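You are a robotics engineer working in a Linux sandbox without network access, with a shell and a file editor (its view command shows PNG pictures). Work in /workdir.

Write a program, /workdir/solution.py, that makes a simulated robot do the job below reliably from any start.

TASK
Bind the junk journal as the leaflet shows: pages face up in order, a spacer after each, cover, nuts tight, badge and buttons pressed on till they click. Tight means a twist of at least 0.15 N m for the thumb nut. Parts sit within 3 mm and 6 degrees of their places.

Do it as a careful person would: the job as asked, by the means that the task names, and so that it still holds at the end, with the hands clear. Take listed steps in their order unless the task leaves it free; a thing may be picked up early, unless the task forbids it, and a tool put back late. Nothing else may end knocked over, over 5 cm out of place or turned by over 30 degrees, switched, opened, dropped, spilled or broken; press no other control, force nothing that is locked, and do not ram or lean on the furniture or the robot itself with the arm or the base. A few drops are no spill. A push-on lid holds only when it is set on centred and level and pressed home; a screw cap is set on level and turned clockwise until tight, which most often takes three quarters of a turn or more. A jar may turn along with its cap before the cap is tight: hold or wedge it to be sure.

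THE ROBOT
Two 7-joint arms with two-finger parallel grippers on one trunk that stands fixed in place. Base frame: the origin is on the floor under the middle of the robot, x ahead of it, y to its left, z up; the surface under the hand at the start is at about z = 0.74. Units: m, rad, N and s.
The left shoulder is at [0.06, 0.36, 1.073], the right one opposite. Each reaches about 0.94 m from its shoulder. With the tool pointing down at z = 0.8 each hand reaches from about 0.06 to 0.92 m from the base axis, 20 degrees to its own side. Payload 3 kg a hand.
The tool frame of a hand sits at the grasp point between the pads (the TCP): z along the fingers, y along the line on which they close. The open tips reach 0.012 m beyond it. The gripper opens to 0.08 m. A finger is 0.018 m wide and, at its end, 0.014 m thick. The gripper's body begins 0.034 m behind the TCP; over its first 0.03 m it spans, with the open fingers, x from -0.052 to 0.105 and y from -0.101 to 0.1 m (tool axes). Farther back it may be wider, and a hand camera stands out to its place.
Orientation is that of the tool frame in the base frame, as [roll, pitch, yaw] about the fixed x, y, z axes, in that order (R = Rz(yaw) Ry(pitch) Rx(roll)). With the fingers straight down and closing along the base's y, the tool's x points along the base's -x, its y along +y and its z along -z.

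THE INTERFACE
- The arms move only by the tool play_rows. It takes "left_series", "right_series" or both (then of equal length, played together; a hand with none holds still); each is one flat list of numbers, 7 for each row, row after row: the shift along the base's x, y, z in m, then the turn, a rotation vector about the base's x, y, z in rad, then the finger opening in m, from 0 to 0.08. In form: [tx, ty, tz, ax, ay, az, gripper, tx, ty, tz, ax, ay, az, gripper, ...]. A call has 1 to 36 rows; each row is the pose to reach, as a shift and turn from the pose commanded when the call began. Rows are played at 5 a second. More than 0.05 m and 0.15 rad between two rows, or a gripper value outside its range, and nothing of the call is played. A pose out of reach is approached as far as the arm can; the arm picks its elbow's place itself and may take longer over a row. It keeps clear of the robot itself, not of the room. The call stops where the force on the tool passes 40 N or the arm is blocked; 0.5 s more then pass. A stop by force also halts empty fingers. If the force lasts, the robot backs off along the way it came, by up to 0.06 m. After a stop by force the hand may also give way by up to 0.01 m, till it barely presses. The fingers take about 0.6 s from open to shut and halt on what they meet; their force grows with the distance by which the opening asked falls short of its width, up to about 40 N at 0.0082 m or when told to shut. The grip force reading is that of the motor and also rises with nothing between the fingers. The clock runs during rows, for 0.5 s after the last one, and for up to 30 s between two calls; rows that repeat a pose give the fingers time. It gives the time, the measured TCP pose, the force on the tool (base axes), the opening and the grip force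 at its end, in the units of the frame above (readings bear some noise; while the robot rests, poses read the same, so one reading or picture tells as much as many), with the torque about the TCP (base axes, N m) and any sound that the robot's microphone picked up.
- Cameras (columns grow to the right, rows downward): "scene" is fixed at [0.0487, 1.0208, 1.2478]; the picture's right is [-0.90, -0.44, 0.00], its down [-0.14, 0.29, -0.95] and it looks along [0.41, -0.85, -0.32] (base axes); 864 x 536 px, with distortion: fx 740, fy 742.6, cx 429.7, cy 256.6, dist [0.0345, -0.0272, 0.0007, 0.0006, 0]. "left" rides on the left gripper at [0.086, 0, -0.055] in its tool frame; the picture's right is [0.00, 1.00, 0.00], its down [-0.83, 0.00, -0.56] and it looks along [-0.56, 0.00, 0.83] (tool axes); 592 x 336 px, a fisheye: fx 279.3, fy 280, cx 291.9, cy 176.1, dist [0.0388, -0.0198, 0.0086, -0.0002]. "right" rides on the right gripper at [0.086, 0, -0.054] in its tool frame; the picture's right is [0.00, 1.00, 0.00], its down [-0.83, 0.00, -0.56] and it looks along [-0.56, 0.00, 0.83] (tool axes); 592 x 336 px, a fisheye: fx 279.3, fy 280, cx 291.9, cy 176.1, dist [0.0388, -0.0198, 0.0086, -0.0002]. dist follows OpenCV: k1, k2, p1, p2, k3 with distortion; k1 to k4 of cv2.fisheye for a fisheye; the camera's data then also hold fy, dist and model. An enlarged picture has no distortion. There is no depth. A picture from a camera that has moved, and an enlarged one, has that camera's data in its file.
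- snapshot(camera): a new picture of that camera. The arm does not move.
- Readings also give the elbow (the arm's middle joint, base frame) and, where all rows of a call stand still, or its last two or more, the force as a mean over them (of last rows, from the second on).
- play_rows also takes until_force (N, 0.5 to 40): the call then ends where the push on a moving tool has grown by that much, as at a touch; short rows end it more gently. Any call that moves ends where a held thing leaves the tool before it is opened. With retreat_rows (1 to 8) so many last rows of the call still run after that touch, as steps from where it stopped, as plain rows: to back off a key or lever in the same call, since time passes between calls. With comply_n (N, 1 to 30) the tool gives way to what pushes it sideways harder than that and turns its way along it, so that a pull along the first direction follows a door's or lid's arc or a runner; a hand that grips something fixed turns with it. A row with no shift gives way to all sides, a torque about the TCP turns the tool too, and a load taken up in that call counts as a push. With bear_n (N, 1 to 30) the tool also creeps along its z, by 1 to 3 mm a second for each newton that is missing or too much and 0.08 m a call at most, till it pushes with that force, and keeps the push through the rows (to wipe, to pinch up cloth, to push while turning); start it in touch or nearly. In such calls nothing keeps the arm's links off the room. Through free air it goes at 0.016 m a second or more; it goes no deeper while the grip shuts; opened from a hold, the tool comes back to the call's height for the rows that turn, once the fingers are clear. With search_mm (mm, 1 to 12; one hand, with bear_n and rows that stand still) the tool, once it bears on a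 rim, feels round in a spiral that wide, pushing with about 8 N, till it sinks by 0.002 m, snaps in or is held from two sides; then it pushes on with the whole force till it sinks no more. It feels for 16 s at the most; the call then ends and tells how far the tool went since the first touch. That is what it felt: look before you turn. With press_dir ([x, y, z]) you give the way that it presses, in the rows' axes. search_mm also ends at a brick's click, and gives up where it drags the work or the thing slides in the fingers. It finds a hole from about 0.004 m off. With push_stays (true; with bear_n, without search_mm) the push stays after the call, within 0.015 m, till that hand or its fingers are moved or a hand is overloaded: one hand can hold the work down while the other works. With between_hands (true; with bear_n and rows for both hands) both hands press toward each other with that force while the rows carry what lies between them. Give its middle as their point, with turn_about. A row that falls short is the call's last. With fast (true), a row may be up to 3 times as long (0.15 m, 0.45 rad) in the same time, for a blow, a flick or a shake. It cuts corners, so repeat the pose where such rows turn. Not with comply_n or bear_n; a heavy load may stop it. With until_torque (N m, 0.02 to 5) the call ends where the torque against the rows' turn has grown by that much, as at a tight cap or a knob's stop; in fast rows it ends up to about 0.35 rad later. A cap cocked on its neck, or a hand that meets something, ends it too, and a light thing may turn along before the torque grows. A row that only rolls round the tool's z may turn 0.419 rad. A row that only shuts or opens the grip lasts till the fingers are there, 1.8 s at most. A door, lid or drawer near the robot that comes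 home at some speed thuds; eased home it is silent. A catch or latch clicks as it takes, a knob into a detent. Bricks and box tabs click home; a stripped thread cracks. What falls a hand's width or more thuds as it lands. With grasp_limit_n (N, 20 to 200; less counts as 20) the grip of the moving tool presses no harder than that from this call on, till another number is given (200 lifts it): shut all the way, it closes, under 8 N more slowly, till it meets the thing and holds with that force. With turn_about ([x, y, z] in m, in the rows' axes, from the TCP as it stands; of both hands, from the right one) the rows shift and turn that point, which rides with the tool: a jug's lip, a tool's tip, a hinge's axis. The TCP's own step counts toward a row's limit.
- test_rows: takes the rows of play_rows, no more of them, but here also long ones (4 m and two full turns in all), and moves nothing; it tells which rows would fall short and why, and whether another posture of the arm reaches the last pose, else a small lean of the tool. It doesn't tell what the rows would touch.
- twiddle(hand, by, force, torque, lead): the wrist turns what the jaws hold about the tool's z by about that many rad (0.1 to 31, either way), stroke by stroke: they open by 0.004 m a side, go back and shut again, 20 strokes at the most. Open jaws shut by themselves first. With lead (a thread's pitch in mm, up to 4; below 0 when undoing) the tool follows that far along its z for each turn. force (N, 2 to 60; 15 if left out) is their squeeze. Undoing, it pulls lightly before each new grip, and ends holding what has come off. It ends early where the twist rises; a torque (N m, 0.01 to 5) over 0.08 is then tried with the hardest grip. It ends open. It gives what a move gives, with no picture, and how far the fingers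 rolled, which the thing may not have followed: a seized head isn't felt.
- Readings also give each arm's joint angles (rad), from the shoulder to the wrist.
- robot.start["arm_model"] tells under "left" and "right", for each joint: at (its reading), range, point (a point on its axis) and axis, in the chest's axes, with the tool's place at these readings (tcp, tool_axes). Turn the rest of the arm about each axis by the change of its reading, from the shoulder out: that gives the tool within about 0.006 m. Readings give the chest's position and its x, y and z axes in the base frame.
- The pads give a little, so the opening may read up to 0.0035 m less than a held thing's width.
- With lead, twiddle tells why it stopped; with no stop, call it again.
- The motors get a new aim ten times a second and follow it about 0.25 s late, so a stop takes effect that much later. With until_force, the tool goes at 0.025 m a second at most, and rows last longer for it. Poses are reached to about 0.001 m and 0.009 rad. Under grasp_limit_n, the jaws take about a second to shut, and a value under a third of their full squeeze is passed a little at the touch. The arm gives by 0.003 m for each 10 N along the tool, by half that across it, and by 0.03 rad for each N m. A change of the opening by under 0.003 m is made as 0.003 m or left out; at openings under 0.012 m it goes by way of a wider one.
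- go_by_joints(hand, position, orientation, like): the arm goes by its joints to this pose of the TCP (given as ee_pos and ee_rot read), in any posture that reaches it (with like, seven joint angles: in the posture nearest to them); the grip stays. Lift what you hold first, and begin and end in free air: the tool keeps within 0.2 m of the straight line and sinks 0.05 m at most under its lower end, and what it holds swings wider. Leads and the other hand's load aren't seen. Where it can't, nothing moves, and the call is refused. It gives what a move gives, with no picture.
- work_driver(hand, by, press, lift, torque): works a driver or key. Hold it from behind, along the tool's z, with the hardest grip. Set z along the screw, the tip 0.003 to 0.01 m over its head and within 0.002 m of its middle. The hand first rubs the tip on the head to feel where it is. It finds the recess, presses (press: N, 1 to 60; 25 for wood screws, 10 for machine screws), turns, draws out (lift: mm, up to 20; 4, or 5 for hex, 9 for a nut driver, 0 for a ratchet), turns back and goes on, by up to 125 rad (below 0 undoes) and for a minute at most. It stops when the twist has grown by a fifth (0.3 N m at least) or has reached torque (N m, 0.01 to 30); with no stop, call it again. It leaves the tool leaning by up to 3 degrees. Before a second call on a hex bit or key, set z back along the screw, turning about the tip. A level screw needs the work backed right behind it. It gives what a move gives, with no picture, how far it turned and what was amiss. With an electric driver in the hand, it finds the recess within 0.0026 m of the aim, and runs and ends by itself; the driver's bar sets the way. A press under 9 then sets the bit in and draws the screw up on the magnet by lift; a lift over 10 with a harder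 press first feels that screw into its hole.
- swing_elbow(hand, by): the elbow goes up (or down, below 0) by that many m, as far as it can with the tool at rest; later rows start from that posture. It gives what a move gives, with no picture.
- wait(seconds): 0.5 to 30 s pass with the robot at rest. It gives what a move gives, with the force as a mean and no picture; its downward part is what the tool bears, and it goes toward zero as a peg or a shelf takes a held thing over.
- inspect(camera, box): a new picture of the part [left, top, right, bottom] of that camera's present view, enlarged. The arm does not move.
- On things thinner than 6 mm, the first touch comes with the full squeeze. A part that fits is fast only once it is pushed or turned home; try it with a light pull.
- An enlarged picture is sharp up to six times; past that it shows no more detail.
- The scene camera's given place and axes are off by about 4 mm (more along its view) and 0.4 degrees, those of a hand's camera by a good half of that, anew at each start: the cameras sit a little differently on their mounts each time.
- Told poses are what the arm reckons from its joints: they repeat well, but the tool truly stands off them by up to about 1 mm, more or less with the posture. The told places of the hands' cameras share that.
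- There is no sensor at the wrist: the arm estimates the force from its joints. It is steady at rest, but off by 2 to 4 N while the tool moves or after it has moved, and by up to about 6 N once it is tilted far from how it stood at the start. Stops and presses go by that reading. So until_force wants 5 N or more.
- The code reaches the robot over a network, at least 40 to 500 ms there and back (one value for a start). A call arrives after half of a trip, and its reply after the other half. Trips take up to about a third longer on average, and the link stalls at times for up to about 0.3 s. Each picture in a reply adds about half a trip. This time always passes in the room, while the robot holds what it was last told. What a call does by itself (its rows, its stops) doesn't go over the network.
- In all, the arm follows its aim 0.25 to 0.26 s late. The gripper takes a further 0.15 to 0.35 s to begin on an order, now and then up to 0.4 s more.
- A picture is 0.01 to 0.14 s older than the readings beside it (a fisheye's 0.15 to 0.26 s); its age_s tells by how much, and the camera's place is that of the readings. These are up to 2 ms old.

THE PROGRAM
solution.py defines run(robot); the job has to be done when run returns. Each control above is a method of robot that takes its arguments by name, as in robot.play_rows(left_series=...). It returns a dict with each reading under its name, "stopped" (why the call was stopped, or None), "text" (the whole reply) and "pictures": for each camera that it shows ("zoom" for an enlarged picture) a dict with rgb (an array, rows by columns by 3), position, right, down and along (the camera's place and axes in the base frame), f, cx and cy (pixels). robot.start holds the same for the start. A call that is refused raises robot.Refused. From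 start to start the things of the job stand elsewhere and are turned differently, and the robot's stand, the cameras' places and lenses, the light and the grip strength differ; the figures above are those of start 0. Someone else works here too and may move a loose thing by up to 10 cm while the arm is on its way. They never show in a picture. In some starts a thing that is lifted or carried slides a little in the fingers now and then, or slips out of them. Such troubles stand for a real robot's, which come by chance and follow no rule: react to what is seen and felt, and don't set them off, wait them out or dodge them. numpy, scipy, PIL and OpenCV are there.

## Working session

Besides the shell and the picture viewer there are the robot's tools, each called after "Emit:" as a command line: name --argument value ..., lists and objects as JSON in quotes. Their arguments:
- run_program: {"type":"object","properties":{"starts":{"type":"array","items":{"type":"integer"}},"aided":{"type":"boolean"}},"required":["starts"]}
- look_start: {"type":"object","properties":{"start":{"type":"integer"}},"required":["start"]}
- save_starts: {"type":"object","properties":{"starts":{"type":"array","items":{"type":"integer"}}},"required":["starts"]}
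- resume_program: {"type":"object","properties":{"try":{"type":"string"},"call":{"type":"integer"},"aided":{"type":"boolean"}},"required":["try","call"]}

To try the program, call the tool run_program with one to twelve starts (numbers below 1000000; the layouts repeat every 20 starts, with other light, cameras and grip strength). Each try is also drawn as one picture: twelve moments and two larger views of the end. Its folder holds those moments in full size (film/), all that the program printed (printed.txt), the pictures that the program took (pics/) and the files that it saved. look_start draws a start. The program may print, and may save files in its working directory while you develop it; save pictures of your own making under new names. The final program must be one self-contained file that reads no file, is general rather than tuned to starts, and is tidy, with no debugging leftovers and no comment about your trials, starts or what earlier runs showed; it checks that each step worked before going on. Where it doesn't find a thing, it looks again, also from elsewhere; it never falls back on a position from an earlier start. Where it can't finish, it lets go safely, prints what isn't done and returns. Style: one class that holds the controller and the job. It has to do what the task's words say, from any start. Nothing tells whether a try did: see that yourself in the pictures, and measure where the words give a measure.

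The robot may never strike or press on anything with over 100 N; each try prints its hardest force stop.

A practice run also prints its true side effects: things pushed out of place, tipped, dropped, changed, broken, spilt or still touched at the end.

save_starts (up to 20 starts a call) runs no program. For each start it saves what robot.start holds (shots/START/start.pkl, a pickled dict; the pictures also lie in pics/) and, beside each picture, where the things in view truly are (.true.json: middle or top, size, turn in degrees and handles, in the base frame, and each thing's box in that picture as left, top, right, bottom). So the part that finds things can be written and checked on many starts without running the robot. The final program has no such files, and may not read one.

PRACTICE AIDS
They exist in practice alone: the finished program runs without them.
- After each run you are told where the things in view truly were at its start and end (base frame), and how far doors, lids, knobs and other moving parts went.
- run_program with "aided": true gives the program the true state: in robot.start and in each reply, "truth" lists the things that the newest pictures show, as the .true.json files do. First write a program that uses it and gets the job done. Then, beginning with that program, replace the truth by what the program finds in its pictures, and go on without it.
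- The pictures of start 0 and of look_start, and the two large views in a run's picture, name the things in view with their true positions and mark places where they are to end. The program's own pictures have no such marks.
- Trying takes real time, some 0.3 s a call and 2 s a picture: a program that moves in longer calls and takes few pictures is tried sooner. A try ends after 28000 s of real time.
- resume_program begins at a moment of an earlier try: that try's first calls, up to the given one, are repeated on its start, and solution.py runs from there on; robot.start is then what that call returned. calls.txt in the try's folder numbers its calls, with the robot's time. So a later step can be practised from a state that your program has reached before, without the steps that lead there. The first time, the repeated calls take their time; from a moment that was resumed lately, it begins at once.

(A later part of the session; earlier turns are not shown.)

```bash
cd /workdir; wc -l src/*.py; cat src/3_job.py
```

```text
  713 src/1_head.py
  310 src/2_ctrl.py
  611 src/3_job.py
 1634 total

    # ------------------------------------------------------------ finding parts

    def hand_for(self, spot):
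        """The hand on that side of the jig, if it reaches so far; in doubt, the one that is at work."""
        hands = ["left", "right"] if apply(inv(self.jig), spot)[1] > 95 - 8 * SIDE[self.hand] else ["right", "left"]
        return next((hand for hand in hands if apart(pose(*spot), pose(*SHOULDER[hand])) < 780 + 10 * (hand == self.hand)), hands[0])

    def look(self, spot):
        """An enlarged picture of the table round a spot, from above."""
        self.aim(spot, 380, yaw_of(self.jig))
        if abs(self.reading[self.hand + "_joint angles"][2]) > 1.2:
            self.swing_to(self.tool())      # the shoulder has wound itself up
        return self.close_up([spot + (x, y, 0) for x, y in box(0, 0, 170, 170)])

    def find_leaflet(self):
        """Notes the nearest long straight edge behind the jig."""
        view = self.look(apply(self.jig, [100, 0, 0]))
        for x in range(120, 270, 12):
            score, foot = next(matches(view, "foot", turned(self.jig @ pose(x), range(-16, 17)), 7, 1.0))
            if score > 0.55:
                self.leaflet = inv(self.jig) @ foot
                self.note("leaflet", six_of(self.leaflet), score)
                return

    def is_loose(self, name, where):
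        """Whether what is seen there can be a loose part: not drawn on the leaflet, not fitted, and neither sunk nor in mid-air."""
        kind, local = kind_of(name), inv(self.book()) @ where
        middle, (x, y, z) = middle_of(kind, local), points_of(kind, local).T
        drawn = middle[0] > 145 and apply(inv(self.leaflet), middle)[0] > 0
        fitted = any(SHAPES[kind_of(other)]["outline"] is SHAPES[kind]["outline"] and apart(place, pose(*middle)) < 6
                     and (middle[2] < place[2, 3] + 7 or not is_long(kind)) for other, place in self.fitted)
        floor = max([BACK_TOP] + [place[2, 3] for _, place in self.fitted]) if to_book(*middle[:2]) < -2 else 0
        rests = middle[2] > floor - 8 and z.min() < (POST_TOP + 8 if to_book(x, y).min() < 0 else 32)
        return abs(middle[1]) < ROOM - 80 and not drawn and not fitted and (rests or not is_long(kind))

    def flat_parts(self, view, kind, spot):
        """The names and poses of the loose parts of a kind that lie face up round a spot."""
        for score, where in sightings(view, kind, np.r_[spot[:2], self.table], 170):
            x, y, _ = apply(inv(self.jig), where[:3, 3])
            names = [name for name in (PAGE_ORDER if kind == "page" else [kind]) if has_colour(view, name, where)]
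            self.note("  sighting", kind, names, score, six_of(inv(self.jig) @ where))
            if names and self.is_loose(names[0], where) and to_book(x, y) > (20 if is_long(kind) else 8):
                yield names[0], where

    def expect(self, name, spot):
        """Notes where to look first for a part."""
        self.hints[name].insert(0, np.r_[spot[:2], self.table])

    def find(self, name, mistaken):
        """Looks where such a part was seen, then all over the table, then closely; gives the picture and the part's pose."""
        kind = kind_of(name)
        usual = apply(self.jig, {"page": (50, 200, 0), "cover": (50, -200, 0), "spacer": (-140, 200, 0)}.get(kind, (-110, -110, 0)))
        first = (self.hints[name] + [usual])[0]
        grid = [(x, y, 0) for x in (-140, 50) for y in range(-440, 441, 220)] + [(-45, y, 0) for y in range(-330, 331, 220)]
        for _ in range(2):
            sweep = sorted(apply(self.jig, grid), key=lambda spot: np.linalg.norm(spot - first))
            for _ in range(25):
                if not self.hints[name] and not sweep:
                    break
                spot = (self.hints[name] or sweep).pop(0)
                self.use(self.hand_for(spot))
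                view = self.look(spot)
                where = self.pick_out(name, view, spot, mistaken)
                if where is not None:
                    return view, where
            self.upset.add(name)
        raise Unfinished("the %s was not found" % name)

    def pick_out(self, name, view, spot, mistaken):
        """The pose of such a part near the spot that a picture shows, if there is one; others are noted for later."""
        known = [pose(*hint) for hint in self.hints[name]]
        parts = [(other, where) for other, where in self.flat_parts(view, kind_of(name), spot)
                 if other != name or name in self.upset or sum(apart(where, wrong) < 10 for wrong in mistaken) < 2]
        mine = [where for other, where in parts if other == name]
        if name in self.upset:
            found = self.search(name, view, spot, mine, known)
            parts = [(other, where) for other, where in parts if other != name]
        else:
            found = next((where for where in mine if apart(where, pose(*spot)) < 110 and self.hand_for(where[:3, 3]) == self.hand), None)
        for other, where in parts:
            hints = [hint for hint in self.hints[other] if apart(where, pose(*hint)) > 20]
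            self.hints[other] = hints if where is found else hints + [at_height(where, self.table)[:3, 3]]
        return found

    def search(self, name, view, spot, flat, known):
        """Looks closely at what may be the part in any attitude, but for those known before; gives its pose, if it is there."""
        kind, lookout, tried = kind_of(name), self.tool(), [(where, 12) for where in known]
        for span in (0, 50, 170):
            roughs = [where for _, where in suspects(view, name, np.r_[spot[:2], self.table], span)] if span else flat
            fresh = (where for where in roughs if self.is_loose(name, where) and all(
                apart(along_sight(view, kind, where, other[2, 3]), other) > gap for other, gap in tried))
            for rough in itertools.islice(fresh, 5 if span == 50 else 8):
                tried.append((rough, 7))
                if apart(self.tool(), lookout) > 5:
                    self.travel(lookout)
                where = self.scrutinize(name, rough)
                if where is not None:
                    return where
        return None

    def scrutinize(self, name, rough):
        """The pose of a part in any attitude, from above and from two sides; None if it isn't that part."""
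        kind = kind_of(name)
        views = [self.close_up_round(kind, rough)]
        poses = examine(views[0], kind, rough, self.table)[:4]
        share = share_of(views, kind, poses[0])
        self.note("  suspect", name, six_of(inv(self.jig) @ poses[0]), share, evidence(views, kind, poses[0]), may_be(views[0], name, poses[0]))
        if share < 0.5 or not may_be(views[0], name, poses[0]) or not self.is_loose(name, poses[0]):
            return None
        for turn in (0.8, -0.8):
            self.aim(middle_of(kind, poses[0]), 220, yaw_of(self.jig) + turn, 0.3)
            views.append(self.close_up_round(kind, poses[0]))
        fits = [*triangulate(views, kind, poses), *triangulate(views[::-1], kind, examine(views[2], kind, poses[0], self.table)[:4])]
        coloured = kind == "page" and has_colour(views[0], name, poses[0]) and not has_colour(views[0], "back", poses[0])
        where = max(fits, key=lambda found: evidence(views, kind, found) - 1000 * (coloured and found[2, 2] < -0.3))
        self.note("  scrutinized", name, six_of(inv(self.jig) @ where), np.degrees(np.arccos(where[2, 2])), np.array([share_of([view], kind, where) for view in views]), evidence(views, kind, where))
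        back_cover = kind == "page" and not coloured and np.linalg.norm(apply(inv(self.book()), where[:3, 3]) - [0, 0, BACK_TOP]) < 7
        if evidence(views, kind, where) < SHAPES[kind]["sure"] or back_cover or not self.is_loose(name, where):
            return None
        return settled(kind, where, self.table)

    def pin_down(self, name, view, where):
        """The pose of a part that was seen flat from above, from a second picture close by; None if it isn't there."""
        kind = kind_of(name)
        close = self.close_up_of(kind, where, margin=12)
        turns = [0] if is_round(kind) else np.arange(-3, 3.1, 0.75)
        guesses = [guess for rise in (0, -4, 4) for guess in turned(along_sight(view, kind, where, where[2, 3] + rise), turns)]
        guess, share = locate(close, kind, guesses, 6, slack_of(kind, lean=0.05 if is_long(kind) else 0.01))
        if not is_long(kind):
            height = min(np.arange(self.table, self.table + 25, 0.5), key=lambda z: apart(
                along_sight(view, kind, where, z), along_sight(close, kind, guess, z)))
            guess = along_sight(close, kind, guess, self.table if height < self.table + 3 else height)
            guess, share = fit([close], kind, guess, slack_of(kind, height=0.05, lean=0.01))
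        self.note("pinned", name, share, six_of(inv(where) @ guess))
        if share < 0.75 or (kind == "page" and not has_colour(close, name, guess)):
            return None
        return levelled(guess) if lean_of(guess) < 0.02 else guess

    # ------------------------------------------------------------ taking parts

    def obstacles(self):
        """The jig and the book as boxes in its frame: x, y, half length, half width, top."""
        boxes = [(0, 0, 90, 50, 5), (0, 0, 68, 28, BACK_TOP)] + [(*block, BLOCK_TOP) for block in BLOCKS]
        boxes += [(x, y, 6, 6, POST_TOP + 3) for x, y in POSTS]
        for name, place in self.fitted:
            shape = SHAPES[kind_of(name)]
            boxes.append((*place[:2, 3], *np.abs(shape["outline"]).max(axis=0), place[2, 3] + shape["top"]))
            if name in ORNAMENTS:
                boxes.append((*BADGE_STUD, *np.multiply(ORNAMENTS[name], 0.5), place[2, 3] + shape["top"] + 5))
        return boxes

    def headroom(self, tool, opening=80.0):
        """How far the gripper stays from each obstacle and from the room's side; and from the leaflet that leans behind."""
        x, y, z = apply(inv(self.book()) @ tool, np.vstack([BODY, fingers_at(opening)])).T
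        gaps = [np.max([abs(x - at_x) - half_x, abs(y - at_y) - half_y, z - top], axis=0).min()
                for at_x, at_y, half_x, half_y, top in self.obstacles()]
        behind, _, up = apply(inv(self.jig @ self.leaflet) @ tool, BODY).T
        return np.array(gaps + [ROOM + 30 - abs(y).max()]), np.min(0.5 * up - behind)

    def rate_grips(self, name, where, plane, clutter, blocked=()):
        """The costs and the grips on a part, cheapest first: with most room, and doing most to bring it into the hand as needed."""
        kind = kind_of(name)
        choices = []
        for grip, cost in grips_on(name, where, self.table):
            if not in_reach(self.hand, grip.tool) or apply(grip.tool, BODY)[:, 2].min() < self.table + 7:
                continue
            gaps, to_leaflet = self.headroom(grip.tool, grip.width + 8)
            if gaps.min() < -1.5:
                continue
            tips = [(x, side * y, TIP) for x in range(-10, 11, 2) for y in grip.width / 2 + np.arange(1, 20, 2) for side in (-1, 1)]
            cost += (30 if is_long(kind) else 100) * sample(clutter, apply(inv(plane) @ grip.tool, tips)[None, :, 1::-1] + NEARBY).mean()
            cost += np.interp(gaps, (-1.5, 3, 10), (20, 1.4, 0)).sum() + 0.15 * max(0, 10 - to_leaflet)
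            cost += 0.7 * abs(self.heading(grip.tool) - yaw_of(self.jig))
            cost += 0.3 * max(0, FOLDED + 35 - np.linalg.norm(wrist_of(self.hand, grip.tool)))
            cost += sum(40 * np.exp(-apart(grip.tool, other.tool) / 35) for other in blocked
                        if abs(grip.width - other.width) < 7 and abs(grip.tool[:3, 1] @ other.tool[:3, 1]) > 0.9)
            held = inv(grip.tool) @ grip.part
            if is_backward(held):
                cost += 25 + 10 * lean_of(held)
            elif not grip.ready:
                cost += (10 if is_long(kind) else 7) + 20 * unloading(kind, held, grip.width)[1]
            choices.append((cost, grip))
        return sorted(choices, key=lambda choice: choice[0]) or [(200.0, None)]

    def choose_grip(self, name, view, where, blocked):
        """The cost and the cheapest grip that the arm can reach; None for the grip if there is none, or too many have failed."""
        choices = self.rate_grips(name, where, *surroundings(view, kind_of(name), where), blocked)
        if choices[0][1] is None or len(blocked) > 3:
            return 200.0, None
        best = next((choice for choice in choices[:12] if self.can_reach(choice[1].tool)), choices[0])
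        self.note("grip", best[1] and (six_of(inv(self.jig) @ best[1].tool @ DOWN), best[1][2:]), best[0], len(choices), [i for i, c in enumerate(choices) if c is best])
        return best

    def free_place(self, kind, hands):
        """A place on the bare table, in reach of these hands, where a part has room for the fingers on both sides."""
        spot = apply(self.jig, [-150, -60 if "left" in hands else -130, 0])
        plane = pose(*spot, yaw_of(self.jig))
        view = self.look(spot)
        colours, seen = plan_view(view, plane, 170, 1.0)
        brightness = colours.sum(axis=2)
        clutter = clutter_map(view, plane, 170) + (~seen | (brightness < 0.5 * np.median(brightness[seen])))
        size = 2 * np.abs(SHAPES[kind]["outline"]).max(axis=0).astype(int)[::-1] + 1
        crowding = sum(weight * cv2.blur(clutter.astype(np.float32), (size + room).tolist()) for weight, room in ((3, (24, 24)), (1, (80, 50))))
        places = [(crowding[170 + x, 170 + y] + 4e-5 * np.hypot(x - 20, y), x, y) for x in range(-30, 81, 10) for y in range(-130, 131, 10)]
        for _, x, y in sorted(places):
            place = plane @ pose(x, y)
            tool = place @ pose(z=TIP) @ DOWN
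            if all(FOLDED + 30 < np.linalg.norm(wrist_of(hand, tool)) < 760 for hand in hands) and self.headroom(tool)[0].min() > 15:
                return place
        raise Unfinished("there is no room to put the %s down" % kind)

    def way_out(self, name, view, where, stuck):
        """The cost and the way of the best short slide: over bare ground, to a place with room for the fingers."""
        kind = kind_of(name)
        plane, clutter = surroundings(view, kind, where)
        points = points_of(kind, inv(plane) @ where)
        choices = []
        for length, turn in itertools.product((30, 70) if is_long(kind) else (30,), np.arange(8) * np.pi / 4):
            way = apply(pose(yaw=yaw_of(where) + turn), [length, 0, 0])
            cost = min(self.rate_grips(name, pose(*way) @ where, plane, clutter)[0][0], 100)
            cost += 0.06 * (clutter * footprint(np.vstack([points, points + way]))).sum()
            cost += 0.2 * np.ptp(np.cross(way, points)[:, 2]) / length      # what lies right against it doesn't show
            cost += 3 * max(0, NEAR_EDGE - apply(inv(self.jig) @ plane, points + way)[:, 0].min())
< truncated lines 230-334 >
...is None:
                return None
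            grip = grip._replace(tool=pinned @ inv(where) @ grip.tool, part=pinned @ inv(where) @ grip.part)
        if self.close_on(kind_of(name), grip):
            return True
        self.move(above, pace=15.0)
        return False

    def fetch(self, name, place):
        """Takes a part so that it can be fitted, first laying it out anew if need be; False if it has dropped into place."""
        kind, blocked, mistaken, dragged, bench, pushes = kind_of(name), [], [], [], None, 0
        for _ in range(20):
            view, where = self.find(name, mistaken)
            middle = middle_of(kind, where)
            if is_long(kind) and where[2, 2] > 0.8 and off_posts(kind, inv(self.book()) @ where) < 2.5 and pushes < 2:
                pushes += 1
                if self.push_down(name, place, where):
                    return False
                self.expect(name, middle)
                continue
            self.expect(name, middle)
            if self.hand_for(middle) != self.hand:
                continue
            cost, grip = self.choose_grip(name, view, where, [grip for grip in blocked if apart(grip.part, where) < 10])
            if name in self.upset and cost > (45 if is_long(kind) else 90):
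                other_cost, way = self.way_out(name, view, where, [way for start, way in dragged if apart(start, where) < 15])
                if grip is None or other_cost < cost + 30:
                    self.drag(kind, where, way)
                    blocked, dragged = [], dragged + [(where, way)]
                    continue
            if grip is None:
                mistaken += [where, where]
                continue
            backward = is_backward(inv(grip.tool) @ grip.part)
            too_far = not in_reach(self.hand, self.jig @ place @ pose(z=TIP) @ DOWN)
            if bench is None and (name in self.upset or too_far or not grip.ready):
                bench = self.free_place(kind, list(SIDE) if backward or too_far else [self.hand])
            taken = self.take(name, view, where, grip)
            if taken is None:
                mistaken.append(where)
            elif not taken:
                blocked.append(grip)
                if to_book(*apply(inv(self.jig), middle)[:2]) > 40:
                    self.hints[name].append(self.hints[name].pop(0))
            else:
                self.hints[name].pop(0)
                self.resting_place = levelled(self.tool() @ self.held) if bench is None else bench
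                self.lift(15, pace=5.0)
                if grip.ready and not too_far:
                    return True
                if backward:
                    self.hand_over(name)
                self.put_down(name)
                blocked, bench = [], None
        raise Unfinished("the %s could not be picked up" % name)

    def measure_hold(self, kind):
        """Where the part sits in the fingers now; None if the picture doesn't tell. The more it has tipped, the clearer that must be."""
        view = self.close_up_of(kind, self.tool() @ self.held, margin=6 if is_long(kind) else 10)
        guess = view["tool"] @ self.held
        where, share = fit([view], kind, guess, slack_of(kind) if is_long(kind) else slack_of(kind, 2.0, 0.1, 0.03))
        if share < 0.92:
            guesses = [guess @ pose(z=drop, pitch=pitch) for drop in (0, 2, -2, -4) for pitch in np.radians(sorted(range(-18, 19, 3), key=abs))]
            other = locate(view, kind, guesses, 10, slack_of(kind) if is_long(kind) else slack_of(kind, 2.0, 1.0, 0.03))
            if clearness(view, kind, other[0]) > clearness(view, kind, where) + max(0.04, 0.7 * lean_of(inv(guess) @ other[0])):
                where, share = other
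        self.note("held", six_of(DOWN @ inv(view["tool"]) @ where) * [1, 1, 1, 57.3, 57.3, 57.3], share, clearness(view, kind, where))
        return inv(view["tool"]) @ where if share > 0.7 else None

    def line_up(self, name, hover):
        """Brings the part in the hand to a pose, going by how it sits in the fingers; puts it down if that is askew."""
        kind = kind_of(name)
        if apart(self.tool() @ self.held, hover) > 10 or lean_of(self.tool() @ self.held) > 0.05:
            self.carry(kind, at_height(hover, self.table + POST_TOP + 14) @ inv(self.held))
        for look in range(3):
            last, held = self.held, self.measure_hold(kind)
            self.held = last if held is None else held
            if held is None or lean_of(held) > 0.15 or abs(held[0, 3]) > (16 if is_long(kind) else 6):
                self.put_down(name)
                return False
            change = np.linalg.norm(six_of(inv(last) @ held) * [1, 1, 1, 40, 40, 40])
            if look and change < 0.5 and np.linalg.norm((self.tool() @ held - hover)[:3, 3]) < 0.6:
                break
            self.settle(hover @ inv(held))
        return True

    # ------------------------------------------------------------ fitting parts

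    def is_seen(self, name, place):
        """Looks at the book from above, notes where its posts stand, and tells whether the part lies at its place."""
        kind = kind_of(name)
        self.move(at_height(self.tool(), max(self.tool()[2, 3], self.table + POST_TOP + 18)), pace=20.0, rest=0)
        self.opening = 80.0
        self.travel(self.jig @ OVERLOOK)
        if is_long(kind):
            view = self.close_up(apply(self.book(), [(x, y, z) for x, y in box(0, 0, 74, 34) for z in (place[2, 3], POST_TOP)]))
            posts, share = fit([view], "posts", self.book(), (0.5, 0.5, 1e-3, 1e-5, 1e-5, 0.005), reach=1.0)
            self.note("posts", six_of(inv(self.jig) @ posts), share)
            if share > 0.7:
                self.play_in_jig = levelled(inv(self.jig) @ posts)
        else:
            view = self.close_up_of(kind, self.book() @ place)
        where, share = fit([view], kind, self.book() @ place, (0.3, 0.3, 0.2, 0.002, 0.002, 0.004), reach=0.8)
        error = six_of(inv(self.book() @ place) @ where)
        self.note("seen?", name, error * [1, 1, 1, 57.3, 57.3, 57.3], share, clearness(view, kind, where))
        return share > 0.65 and np.linalg.norm(error[:3]) < 2 and (kind != "page" or has_colour(view, name, where))

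    def is_felt(self, name, place):
        """Presses lightly on the spine where the part should be, and tells whether it has the right height."""
        kind = kind_of(name)
        if apart(self.tool(), self.book()) > 25:
            self.travel(self.jig @ OVERLOOK)
        rise = self.feel(self.book() @ pose(place[0, 3], SPINE + (2 if is_long(kind) else -7), place[2, 3] + SHAPES[kind]["top"] - 0.5))
        return abs(rise) < (2.5 if kind == "spacer" else 1.4)

    def is_fitted(self, name, place):
        return (name != "spacer" and self.is_seen(name, place)) or self.is_felt(name, place)

    def push_down(self, name, place, where):
        """Pushes a part that has dropped onto the posts down to its place, as lifting it would pull the book out of the jig."""
        lies_there = abs(where - self.book() @ place)[2, 3] < 2.5 and lean_of(where) < 0.06
        self.note("PUSH DOWN", lies_there)
        return lies_there or (self.is_felt(name, place) and (name == "spacer" or self.is_seen(name, place)))

    def set_on_posts(self, name, place, least_tips):
        """Lowers the part in the hand over the posts, as far as it goes with the fingertips least_tips over its place."""
        for _ in range(3):
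            seat = self.book() @ place
            if not self.line_up(name, self.book() @ at_height(place, POST_TOP + 5)):
                return False
            goal = seat @ inv(self.held)
            self.lower(at_height(goal, max(goal[2, 3] + 0.3, seat[2, 3] + least_tips + TIP)), force=8 if is_long(kind_of(name)) else 6)
            self.note("  down at", (self.tool() @ self.held)[2, 3] - self.table, place[2, 3])
            # A nut that is over the tip of its post may have caught the thread, and would lift the book.
            if (self.tool() @ self.held - seat)[2, 3] < (8.5 if name == "nut" else least_tips + 6):
                if name == "nut" or (off_posts("page", self.play_in_jig) < 1.5 and self.play_in_jig[2, 3] < 1.5):
                    return True
                self.draw_home()
            self.lift(7, pace=4.0)
        self.put_down(name)
        self.square_up(place)
        self.find_posts()
        return False

    def draw_home(self):
        """Stirs the book by the part that is held on its posts, so that the back cover drops between the jig's blocks."""
        home = at_height(self.jig @ inv(self.book()) @ self.tool(), self.tool()[2, 3] + 1)
        self.move(*[pose(x, y) @ home for x, y in circle(0, 0, 1.8, 8)], home, pace=1.5)
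        self.note("DRAWN HOME", self.reading["stopped"])
        self.play_in_jig = np.eye(4)

    def square_up(self, place):
        """Nudges the pages under a place from both sides, in case the back cover has come up on the jig's blocks."""
        tool = self.jig @ pose(z=max(25, place[2, 3] - 30) + TIP) @ DOWN
        self.opening = 80.0
        self.travel(self.jig @ OVERLOOK)
        left = self.lower(tool)
        self.note("SQUARE UP", left)
        if left < 2:
            self.set_fingers(57.0)
            self.move(*[pose(y=y) @ tool for y in (2.5, -2.5, 2.5, -2.5, 0)], pace=1.5)
            self.set_fingers(80.0)
            self.play_in_jig = np.eye(4)
        self.move(self.jig @ OVERLOOK, pace=20.0)

    def thread(self, name, place):
        """Slides the page, spacer or cover in the hand down the posts; the fingers stay over the ornament below."""
        if not self.set_on_posts(name, place, 6.0 if name == "spacer" else 0.3):
            return False
        self.release()
        if self.is_felt(name, place) if name == "spacer" else self.is_seen(name, place):
            return True
        self.square_up(place)
        if not self.is_fitted(name, place):
            raise Slipped
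        return True

    def turn_nut(self, place, by, twist):
        """Turns the nut on its post; tells whether it met the twist."""
        # The fingertips pass over the button's stud.
        self.settle(pose(*(self.book() @ place)[:3, 3], yaw_of(self.tool() @ DOWN)) @ pose(z=7.0 + TIP) @ DOWN)
        self.reading = self.robot.twiddle(hand=self.hand, by=by, force=40, torque=twist, lead=0.8 * np.sign(by))
        self.opening = self.width()
        self.note("  twiddle", twist, six_of(inv(self.book() @ place) @ self.tool() @ DOWN), self.reading["text"].split("fingers rolled")[-1].replace("\n", " ")[:90])
        if "hold nothing" in str(self.reading["stopped"]):
            raise Slipped
        return "twist" in str(self.reading["stopped"]) or "too hard" in str(self.reading["stopped"])

    def screw_on(self, name, place):
        """Sets the nut in the hand on its post and turns it until it is tight."""
        twist = min(TWIST, TWIST_PER_GRIP * self.reading[self.hand + "_finger_force"])
        if not self.set_on_posts(name, place, 0.0):
            return False
        self.held = None
        self.set_fingers(34.0)
        stops = 0
        for _ in range(12):
            stops += self.turn_nut(place, 3.0 if stops else 10.0, twist)
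            if stops == 2:
                break
        self.release()
        if not stops:
            raise Slipped
        if stops < 2 or not self.is_fitted(name, place):
            raise Unfinished("the nut did not come down tight")
        return True

    def press_on(self, name, place):
        """Presses the badge or button in the hand onto its stud until it clicks."""
        for attempt in range(4):
            seat = self.book() @ place
            if not self.line_up(name, pose(z=11) @ seat):
                return False
            self.heard = ""
            self.lower(seat @ inv(self.held), force=6)
            self.note("  down at", six_of(inv(seat) @ self.tool() @ self.held))
            for force in (12, 21, 30):
                if "snap" not in self.heard:
                    self.play([self.tool()] * 8, bear_n=force, **({"search_mm": 3} if attempt % 2 else {}))
                    self.note("  pressed", force, six_of(inv(seat) @ self.tool() @ self.held), self.heard)
            if "snap" in self.heard:
                self.release()
                return True
            self.lift(8, pace=4.0)
        self.put_down(name)
        return False

    def add(self, name, place, method):
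        """Fetches a part and fits it by the method. One that gets away may have dropped into place; else it is sought."""
        for _ in range(8):
            self.note("=====", name)
            try:
                if not self.fetch(name, place) or method(name, place):
                    return
            except Slipped:
                self.note("SLIPPED", six_of(inv(self.jig) @ self.tool() @ DOWN), self.reading["stopped"])
                lost_at = self.tool()
                self.release()
                if is_long(kind_of(name)) and apart(lost_at, self.book() @ place) < 10 and self.is_seen(name, place):
                    return
                self.upset.add(name)
                self.expect(name, lost_at[:3, 3])
        raise Unfinished("the %s could not be fitted" % name)

    def steps(self):
        """The parts in the leaflet's order: name, place on the book, method."""
        height = BACK_TOP
        for name in [name for page in PAGE_ORDER for name in (page, "spacer")] + ["cover"]:
            yield name, pose(0, SPINE if name == "spacer" else 0, height), self.thread
            height += SHAPES[kind_of(name)]["top"]
        for x, y in POSTS:
            yield "nut", pose(x, y, height), self.screw_on
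        yield "badge", pose(*BADGE_STUD, height), self.press_on
        for x, y in BUTTON_STUDS:
            # Turned so, the fingers pass between the nut and the badge.
            yield "button", pose(x, y, height, -0.87 * np.sign(x)), self.press_on

    def bind(self):
        steps = list(self.steps())
        try:
            self.find_jig()
            for hand in ("right", "left"):
                if not any(self.calibrate(hand) for _ in range(3)):
                    raise Unfinished("the %s hand could not be calibrated on the jig" % hand)
            self.find_leaflet()
            for name, place, method in steps:
                self.add(name, place, method)
                self.fitted.append((name, place))
                if name == "cover" and self.upset:
                    self.square_up(place)
            print("The journal is bound.")
        except (Unfinished, self.robot.Refused) as trouble:
            names = [step[0] for step in steps[len(self.fitted):]]
            print("Stopped: %s. Not fitted: %s." % (trouble, ", ".join(names)))
            with contextlib.suppress(Slipped):
                if self.held is not None:
                    self.put_down(names[0])
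            self.held = None
        self.park()


def run(robot):
    Binder(robot).bind()
```

```bash
cd /workdir; sed -n 228,336p src/3_job.py
```

```text
    def drag(self, kind, where, way):
        """Draws a part along a way by the shut fingertips on its top."""
        top = SHAPES[kind]["top"] / 2 * abs(where[2, 2]) + np.abs(SHAPES[kind]["outline"]).max(axis=0)[1] * (lean_of(where) > 1.2)
        spot = middle_of(kind, where) + (0, 0, top) + where[:3, 0] * np.clip(way @ where[:3, 0], -25, 25) * is_long(kind)
        tools = [pose(*spot, yaw, pitch) @ pose(z=TIP) @ DOWN
                 for pitch in (0.0, 0.3, -0.3, 0.55) for yaw in np.radians(sorted(range(-90, 91, 30), key=abs))]

        def room(tool):
            gaps = np.min([self.headroom(pose(*part * way + (0, 0, 8)) @ tool, 0.0)[0] for part in (0, 0.5, 1)], axis=0)
            return np.sort(np.minimum(gaps, 8))[:3].sum()

        tool = max((tool for tool in tools if in_reach(self.hand, tool)), key=room, default=None)
        self.note("DRAG", way, tool is not None and six_of(inv(self.jig) @ tool @ DOWN))
        if tool is not None:
            self.opening = 0.0
            self.travel(pose(z=35) @ tool)
            if self.lower(pose(z=-12) @ tool, force=6) > 0.5:
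                self.play(self.path([pose(*way) @ self.tool()], 3.0), bear_n=5, press_dir=[0, 0, -1])
            self.lift(20)

    def close_on(self, kind, grip):
        """Goes down round a part and grips it; tells whether it is held."""
        shape = SHAPES[kind]
        self.settle(before(grip.tool, max(15, self.table + TIP + 28 - grip.tool[2, 3])))
        left = self.lower(grip.tool)
        self.note("  left over", left)
        if left > shape["top"] - shape["waist"] + shape["bite"] - min(2.6, shape["top"] / 2):
            return False
        if self.reading["stopped"]:
            self.ease_off()
        if self.set_fingers(0.0):
            self.ease_off()
            self.set_fingers(0.0)
        self.note("  width", self.width(), self.reading[self.hand + "_finger_force"])
        if not (0.6 * grip.width if kind == "badge" else max(grip.width - 4, 0.4)) < self.width() < grip.width + 2:
            self.set_fingers(min(max(grip.width, self.width()) + 8, 80.0))
            return False
        self.held, self.grip_width = inv(self.tool()) @ grip.part, self.width()
        if is_round(kind) or kind == "spacer":
            across = self.held[1, :2]
            turn = np.arctan2(-across[0], across[1])
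            self.held = self.held @ pose(yaw=turn if is_round(kind) else round(turn / np.pi) * np.pi)
        return True

    def release(self):
        """Opens the fingers a little and draws them off the part."""
        self.held = None
        self.set_fingers(min(self.width() + 8, 80.0))
        self.move(self.tool() @ pose(z=-12 - 15 * lean_of(self.tool())), pace=6.0, rest=0)

    def put_down(self, name):
        """Lays the part in the hand on its resting place, as nearly face up as it goes."""
        kind = kind_of(name)
        tools = [unloading(kind, self.held, self.grip_width, most)[0] for most in (1.35, 0.9, 0.5)]
        goals = [self.resting_place @ pose(yaw=turn) @ tool for tool in tools for turn in sorted(np.arange(-8, 8) * np.pi / 8, key=abs)]
        goal = next((goal for goal in goals if in_reach(self.hand, goal) and abs(self.heading(goal) - yaw_of(self.jig)) < 3.2
                     and self.headroom(goal, self.grip_width + 8)[0].min() > 20 * lean_of(goal) and self.can_reach(goal)), goals[0])
        self.note("put down", six_of(inv(self.jig) @ goal @ DOWN), np.degrees(lean_of(goal @ self.held)))
        self.carry(kind, pose(z=30) @ goal)
        self.lower(goal, force=6)
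        self.expect(name, self.resting_place[:3, 3])
        self.release()

    def hand_over(self, name):
        """Passes a part that is held by its back to the other hand: beside the fingers on a long one, else tip to tip."""
        giver, held, spot = self.hand, self.held, pose(self.jig[0, 3] - 50, max(self.jig[1, 3] - 110, -260), self.table + 200)
        self.cruise(at_height(self.tool(), self.table + 140), spot @ DOWN)
        self.swing_to(spot @ nudge([0, 0, 0, -SIDE[giver] * np.pi / 2, 0, 0]) @ DOWN, SIDEWAYS)
        part, goal = self.tool() @ held, self.tool() @ nudge([0, 0, 2 * TIP - 4, np.pi, 0, 0])
        if is_long(kind_of(name)):
            goal = pose(*part[:3, 0] * np.copysign(35, -inv(held)[0, 3])) @ goal @ pose(z=4)
        self.note("HANDOVER", giver, six_of(inv(spot) @ part), self.grip_width)

        self.hand, self.held = OTHER[giver], None
        self.set_fingers(self.grip_width + 11)
        self.swing_to(pose(z=30) @ goal @ pose(z=-110), SIDEWAYS)
        self.move(goal @ pose(z=-50))
        self.settle(goal @ pose(z=-14))
        left = self.lower(goal, force=6)
        self.note("  touch", left, np.array(self.reading[giver + "_ee_pos"]) * 1000 - (part @ inv(held))[:3, 3], self.reading["stopped"])
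        self.set_fingers(0.0)
        self.note("  width", left, self.width(), six_of(inv(goal) @ self.tool()), self.reading["stopped"])
        if abs(self.width() - self.grip_width) < 2:
            held, self.hand = inv(self.tool()) @ part, giver
        self.set_fingers(self.grip_width + 12)
        self.move(self.tool() @ pose(z=-40), pose(z=30) @ self.tool() @ pose(z=-110), pace=12.0)
        self.swing_to(self.parking())
        self.hand, self.held, self.opening = OTHER[self.hand], held, 0.0
        self.use(self.hand)
        self.swing_to(spot @ DOWN)

    def take(self, name, view, where, grip):
        """Goes to a part and grips it; tells whether it is held, or None if it wasn't there any more."""
        self.opening = grip.width + 8
        above = before(grip.tool, 45)
        self.travel(above)
        if np.linalg.norm(six_of(inv(above) @ self.tool()) * [1, 1, 1, 50, 50, 50]) > 6:
            return False
        if name not in self.upset:
            pinned = self.pin_down(name, view, where)
            if pinned is None:
                return None
            grip = grip._replace(tool=pinned @ inv(where) @ grip.tool, part=pinned @ inv(where) @ grip.part)
        if self.close_on(kind_of(name), grip):
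            return True
        self.move(above, pace=15.0)
        return False
```

```bash
cd /workdir; cat src/2_ctrl.py
```

```text
class Binder:
    """The controller of both arms and the job. One hand works at a time; the other is parked."""

    def __init__(self, robot):
        self.robot = robot
        self.reading = robot.start
        self.mounts, self.lenses = {}, robot.start["pictures"]
        for self.hand in ("right", "left"):
            axes = np.array(robot.start["arm_model"][self.hand]["tool_axes"]) @ robot.start["chest axes"]
            tool = self.tool()
            tool[:3, :3] = Rotation.from_matrix(axes.T).as_matrix()
            self.mounts[self.hand] = inv(tool) @ told_camera(self.lenses[self.hand])
        self.mount_errors = {hand: np.eye(4) for hand in SIDE}
        self.opening = 80.0
        self.heard = ""
        self.table = TABLE_GUESS
        self.jig, self.jig_for = None, {}
        self.play_in_jig = np.eye(4)      # the loose back cover, in the jig's frame
        self.leaflet = pose(x=130)        # its foot, in the jig's frame: close behind until it has been seen
        self.fitted = []                  # the names and places of the parts on the book
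        self.hints = {name: [] for name in COLOURS}     # where such parts were seen
        self.upset = set()                # the parts that may lie any way up
        self.held = None                  # the part in the fingers, in the tool's frame
        self.grip_width = None
        self.resting_place = None         # where that part can be put down

    # ------------------------------------------------------------ arms

    def tool(self):
        tool = pose(*np.multiply(self.reading[self.hand + "_ee_pos"], 1000))
        tool[:3, :3] = Rotation.from_euler("xyz", self.reading[self.hand + "_ee_rot"]).as_matrix()
        return tool

    def width(self):
        return 1000 * self.reading[self.hand + "_width"]

    def heading(self, tool):
        return heading(self.hand, tool)

    def rows_of(self, tools):
        start = self.tool()
        series = []
        for tool in tools:
            turn = Rotation.from_matrix(tool[:3, :3] @ start[:3, :3].T).as_rotvec()
            series += [*(tool[:3, 3] - start[:3, 3]) / 1000, *turn, self.opening / 1000]
        return {self.hand + "_series": [float(value) for value in series]}

    def play(self, tools, **options):
        """Plays one row for each tool pose; gives the reason of a stop, if any."""
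        self.reading = self.robot.play_rows(**self.rows_of(tools), **options)
        self.heard += str(self.reading.get("heard", ""))
        stop = self.reading["stopped"]
        if self.held is not None and (self.width() < 0.6 * self.grip_width or "left the tool" in str(stop)):
            raise Slipped
        return stop

    def path(self, goals, pace):
        """Poses along straight lines through the goals, less than pace mm and a row's turn apart."""
        tools, last = [], self.tool()
        for goal in goals:
            turn = self.heading(goal) - self.heading(last)
            lean = six_of(inv(last) @ pose(yaw=-turn) @ goal)[3:]
            shift = goal[:3, 3] - last[:3, 3]
            count = int(max(np.linalg.norm(shift) / pace, (abs(turn) + np.linalg.norm(lean)) / 0.135)) + 1
            for part in np.arange(1, count + 1) / count:
                tool = pose(yaw=part * turn) @ last @ nudge([0, 0, 0, *(part * lean)])
                tool[:3, 3] = last[:3, 3] + part * shift
                tools.append(tool)
            last = goal
        return tools

    def move(self, *goals, pace=40.0, rest=1, **options):
        """Goes through the goals by pace mm a row; gives the reason of a stop, if any."""
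        for _ in range(8):
            tools = self.path(goals, pace)
            rows, goals = tools[:22], tools[22:]
            stop = self.play(rows + ([] if goals else rows[-1:] * rest), **options)
            if stop or not goals:
                break
        return stop

    def raised(self, tool):
        lowest = apply(tool, np.vstack([BODY, fingers_at(80)]))[:, 2].min()
        return pose(z=max(0, self.table + SAFE - lowest)) @ tool

    def can_reach(self, goal):
        tools = self.path([unfolded(self.hand, self.raised(goal))], 60.0)[::-3][::-1] + [goal]
        return "short" not in self.robot.test_rows(**self.rows_of(tools))["text"]

    def settle(self, goal):
        """Goes to the goal and takes out what the arm fell short by."""
        for _ in range(4):
            self.move(goal, pace=15.0, rest=2)
            error = six_of(inv(goal) @ self.tool())
            if np.linalg.norm(error[:2]) < 0.3 and abs(error[2]) < 0.5 and np.linalg.norm(error[3:]) < 0.004:
                break

    def lower(self, goal, force=8):
        """Goes straight on to the goal, slowly at the end, or until it touches; gives the way that is left."""
        back = self.tool()[:3, 3] - goal[:3, 3]
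        back /= np.linalg.norm(back)
        last, left = np.inf, (self.tool() - goal)[:3, 3] @ back
        while left < last - 0.8:
            goals = [pose(*way * back) @ goal for way in (7.5, 6.0, 4.5, 3.0, 1.5) if way < left - 0.7]
            stop = self.move(*goals, goal, pace=5.0, until_force=force)
            last, left = left, (self.tool() - goal)[:3, 3] @ back
            if not stop:
                break
        return left

    def lift(self, height, pace=10.0):
        self.move(pose(z=height) @ self.tool(), pace=pace, rest=0)

    def cruise(self, *goals):
        """Goes through the goals and round the shoulder, and brings the elbow back up if it has drifted aside."""
        way = self.path(goals, 38.0)
        self.move(*[unfolded(self.hand, tool) for tool in way[:-1]], way[-1], rest=3)
        wrist = wrist_of(self.hand, self.tool())
        elbow = np.multiply(self.reading[self.hand + "_elbow"], 1000) - SHOULDER[self.hand]
        aside = abs(wrist[0] * elbow[1] - wrist[1] * elbow[0]) / np.linalg.norm(wrist[:2])
        self.note("   elbow", self.hand, aside, np.linalg.norm(wrist), np.array(self.reading[self.hand + "_joint angles"]))
        if aside > 120 and np.linalg.norm(wrist) > FOLDED + 60:
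            self.reading = self.robot.swing_elbow(hand=self.hand, by=0.3)
            self.note("   swung", np.array(self.reading[self.hand + "_joint angles"]), self.reading["stopped"])

    def swing_to(self, goal, like=None):
        """In free air: goes to the goal by the joints, into a posture like the one given, or like the first."""
        angles = Rotation.from_matrix(goal[:3, :3]).as_euler("xyz")
        with contextlib.suppress(self.robot.Refused):
            self.reading = self.robot.go_by_joints(hand=self.hand, position=(goal[:3, 3] / 1000).tolist(), orientation=angles.tolist(),
                                                   like=list(like or self.robot.start[self.hand + "_joint angles"]))
        self.note("   joints", self.hand, np.array(self.reading[self.hand + "_joint angles"]), six_of(inv(goal) @ self.tool()), self.reading["stopped"])
        self.move(goal)

    def travel(self, goal):
        """Goes up, over and down to the goal, clear of the posts."""
        start, goals = self.tool(), []
        if apart(start, goal) > 15 or np.linalg.norm(six_of(inv(start) @ goal)[3:]) > 0.3:
            goals = [self.raised(tool) for tool in (start, goal) if self.raised(tool)[2, 3] > tool[2, 3] + 3]
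        self.cruise(*goals, goal)

    def carry(self, kind, goal):
        """Takes the part in the hand to the goal: over the book, but low elsewhere, so that it can't fall far."""
        points = np.vstack([points_of(kind, self.held), fingers_at(self.grip_width), BODY])
        goals = []
        for tool in [self.tool()] + self.path([goal], 35.0):
            x, y, z = apply(inv(self.jig) @ tool, points).T
            floor = np.clip(POST_TOP + 12 - 1.5 * (to_book(x, y) - 15), LOW, POST_TOP + 12)
            goals.append(pose(z=(floor - z).max()) @ tool)
        self.cruise(*goals, goal)

    def ease_off(self):
        """Lifts the fingertips just clear of what they touch."""
        touch = self.tool()[2, 3]
        for _ in range(6):
            if self.tool()[2, 3] < touch + 0.55:
                self.move(pose(z=0.7) @ self.tool())

    def feel(self, spot):
        """Sets the left fingertip of the open hand on a spot; gives how far over it the touch comes."""
        self.opening = 80.0
        tool = spot @ pose(y=-40, z=TIP) @ DOWN
        if not in_reach(self.hand, tool):
            tool = spot @ pose(-9, -40, pitch=-0.1) @ pose(9, 0, TIP) @ DOWN
        self.move(at_height(tool, max(self.tool()[2, 3], tool[2, 3] + 10)), pace=10.0, rest=3)
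        rise = self.lower(pose(z=-4) @ tool, force=6) - 4
        self.note("touch", rise)
        self.lift(10)
        return rise

    def set_fingers(self, opening):
        self.opening = opening
        return self.play([self.tool()] * 3)

    def parking(self):
        side = SIDE[self.hand]
        aside = 430 if self.jig is None else max(430, side * self.jig[1, 3] + 450)
        return pose(360, side * aside, self.table + 280) @ DOWN

    def park(self):
        self.opening = 80.0
        self.travel(self.parking())

    def use(self, hand):
        """Gets the other arm out of the way, and takes the jig's place as this arm reckons it."""
        if hand != self.hand:
            self.park()
            self.hand = hand
        if hand in self.jig_for:
            self.jig = self.jig_for[hand]
            self.table = self.jig[2, 3]

    # ------------------------------------------------------------ cameras

    def view_of(self, picture):
        told = told_camera(picture)
        return dict(camera=told @ self.mount_errors[self.hand], tool=told @ inv(self.mounts[self.hand]),
                    opening=self.width(), image=cv2.GaussianBlur(picture["rgb"].astype(np.float32), (0, 0), 0.7),
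                    fx=picture["f"], fy=picture.get("fy", picture["f"]), cx=picture["cx"], cy=picture["cy"],
                    dist=picture.get("dist"))

    def close_up(self, points):
        """An enlarged picture that takes in these points."""
        lens = self.view_of(self.lenses[self.hand])
        camera = self.tool() @ self.mounts[self.hand] @ self.mount_errors[self.hand]
        pixels = project(lens, apply(inv(camera), points))
        size = np.array(lens["image"].shape[1::-1])
        middle = np.clip((pixels.min(axis=0) + pixels.max(axis=0)) / 2, 30, size - 30)
        half = np.maximum(np.ptp(pixels, axis=0) / 2, 40)
        corners = np.r_[np.maximum(middle - half, 0), np.minimum(middle + half, size)]
        reply = self.robot.inspect(camera=self.hand, box=[int(value) for value in corners])
        return self.view_of(reply["pictures"]["zoom"])

    def close_up_of(self, kind, where, margin=6.0):
        shape = SHAPES[kind]
        half_x, half_y = np.abs(shape["outline"]).max(axis=0) + margin
        return self.close_up(apply(where, [(x, y, shape["top"]) for x, y in box(0, 0, half_x, half_y)]))

    def close_up_round(self, kind, where):
        """An enlarged picture that takes in the part, whichever way it is turned."""
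        half = np.abs(SHAPES[kind]["outline"]).max() + 18
        return self.close_up([middle_of(kind, where) + (x, y, 0) for x, y in box(0, 0, half, half)])

    def aim(self, point, distance, yaw=0.0, pitch=0.6):
        """Points the camera at a point, from straight above as far as pitch (0.6) and the arm's reach allow."""
        for lean in np.arange(pitch, -0.31, -0.1):
            tool = pose(yaw=yaw, pitch=lean) @ DOWN
            tool[:3, 3] = point - apply(tool @ self.mounts[self.hand], [0, 0, distance])
            if in_reach(self.hand, tool):
                break
        self.opening = 80.0
        self.travel(tool)

    # ------------------------------------------------------------ the jig

    def find_jig(self):
        for x, y in ((580, -130), (480, -250), (680, -50), (580, -350), (580, 100)):
            self.use("right" if y < 0 else "left")
            self.aim(np.array([x, y, self.table]), 410)
            view = self.view_of(self.robot.snapshot(camera=self.hand)["pictures"][self.hand])
            _, guess = next(matches(view, "jig", turned(pose(x, y, self.table), range(-24, 25, 3)), 230, 2.0))
            view = self.close_up_of("jig", guess, margin=25)
            guess, share = locate(view, "jig", turned(guess, np.arange(-3, 3.1, 0.5)), 12, slack_of("jig"))
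            if share > 0.6:
                self.jig = at_height(levelled(guess), self.table)
                return
        raise Unfinished("the jig with the back cover was not found")

    def sight_jig(self):
        """The camera's pose, and the jig's in its frame; None if the picture doesn't tell."""
        view = self.close_up(apply(self.jig, [(x, y, 5) for x, y in box(0, 0, 96, 56)] + [(1.2 * x, y, POST_TOP + 5) for x, y in POSTS]))
        guesses = [guess for z in (0, -4, 4) for guess in turned(pose(z=z) @ self.jig, (0, -0.7, 0.7))]
        where, share = locate(view, "jig", guesses, 10, slack_of("jig"))
        self.note("jig", share)
        return (view["camera"], inv(view["camera"]) @ where) if share > 0.6 else None

    def calibrate(self, hand):
        """Finds how the camera sits on the hand, and where this arm meets the jig, from several sides; tells whether it has."""
        self.use(hand)
        looks = []
        for turn, pitch in ((0.0, 0.6), (0.9, 0.2), (-0.9, 0.2), (0.0, -0.15), (0.5, 0.5), (-0.5, 0.5), (0.4, 0.0)):
            if len(looks) < 4:
                self.aim(apply(self.jig, [0, 0, 25]), 235, yaw_of(self.jig) + turn, pitch)
                looks += filter(None, [self.sight_jig()])
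        for back in (0, 10, 20):
            self.travel(self.jig @ pose(x=-back, z=back) @ OVERLOOK)
            overlook = self.sight_jig()
            if overlook:
                break
        if len(looks) < 4 or not overlook:
            return False

        def misfit(values):
            jig = self.jig @ nudge(values[6:])
            errors = np.hstack([six_of(inv(jig) @ camera @ nudge(values[:6]) @ seen) * [1, 1, 1, 300, 300, 300]
                                for camera, seen in looks + [overlook]])
            return errors, np.ones_like(errors)

        slack = [2.5, 2.5, 4] + [0.005] * 3 + [8, 8, 3, 5e-4, 5e-4, 0.03]
        values = solve(misfit, solve(misfit, np.zeros(12), slack, 3.0), slack, 0.4)
        mount_error = nudge(values[:6])
        camera, seen = overlook
        jig = by_tips(camera @ mount_error @ seen)
        self.note("calibrated", hand, values * ([1] * 3 + [1000] * 3 + [1] * 3 + [1000] * 3), six_of(jig), misfit(values)[0].std())

        # A touch on the back cover tells how the heights that the camera gives stand to the fingertips.
        rise = self.feel(jig @ pose(y=7, z=BACK_TOP))
        if abs(rise) > 3.5:
            return False
        self.mount_errors[hand] = inv(self.mounts[hand]) @ pose(z=-rise) @ self.mounts[hand] @ mount_error
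        self.jig_for[hand] = pose(z=rise) @ jig
        self.use(hand)
        return True

    def find_posts(self):
        """Measures from two sides where the tips of the posts stand: the back cover may have been pulled out of the jig."""
        views = []
        for turn in (0.0, 0.9):
            self.aim(apply(self.jig, [0, SPINE, POST_TOP]), 180, yaw_of(self.jig) + turn, 0.1)
            views.append(self.close_up(apply(self.jig, [(x, y, POST_TOP - 4) for x, y in box(0, SPINE, 60, 20)])))
        guess, _ = locate(views[0], "posts", turned(self.jig @ pose(z=1.5), range(-6, 7)), 10, slack_of("posts"))
        posts = next(triangulate(views, "posts", [guess]))
        self.note("FIND POSTS", six_of(inv(self.jig) @ by_tips(posts)) * [1, 1, 1, 57.3, 57.3, 57.3], np.array([share_of([view], "posts", posts) for view in views]))
        if share_of(views, "posts", posts) > 0.65:
            self.play_in_jig = inv(self.jig) @ by_tips(posts)

    def book(self):
        """The frame of the back cover with its posts."""
        return self.jig @ self.play_in_jig
```

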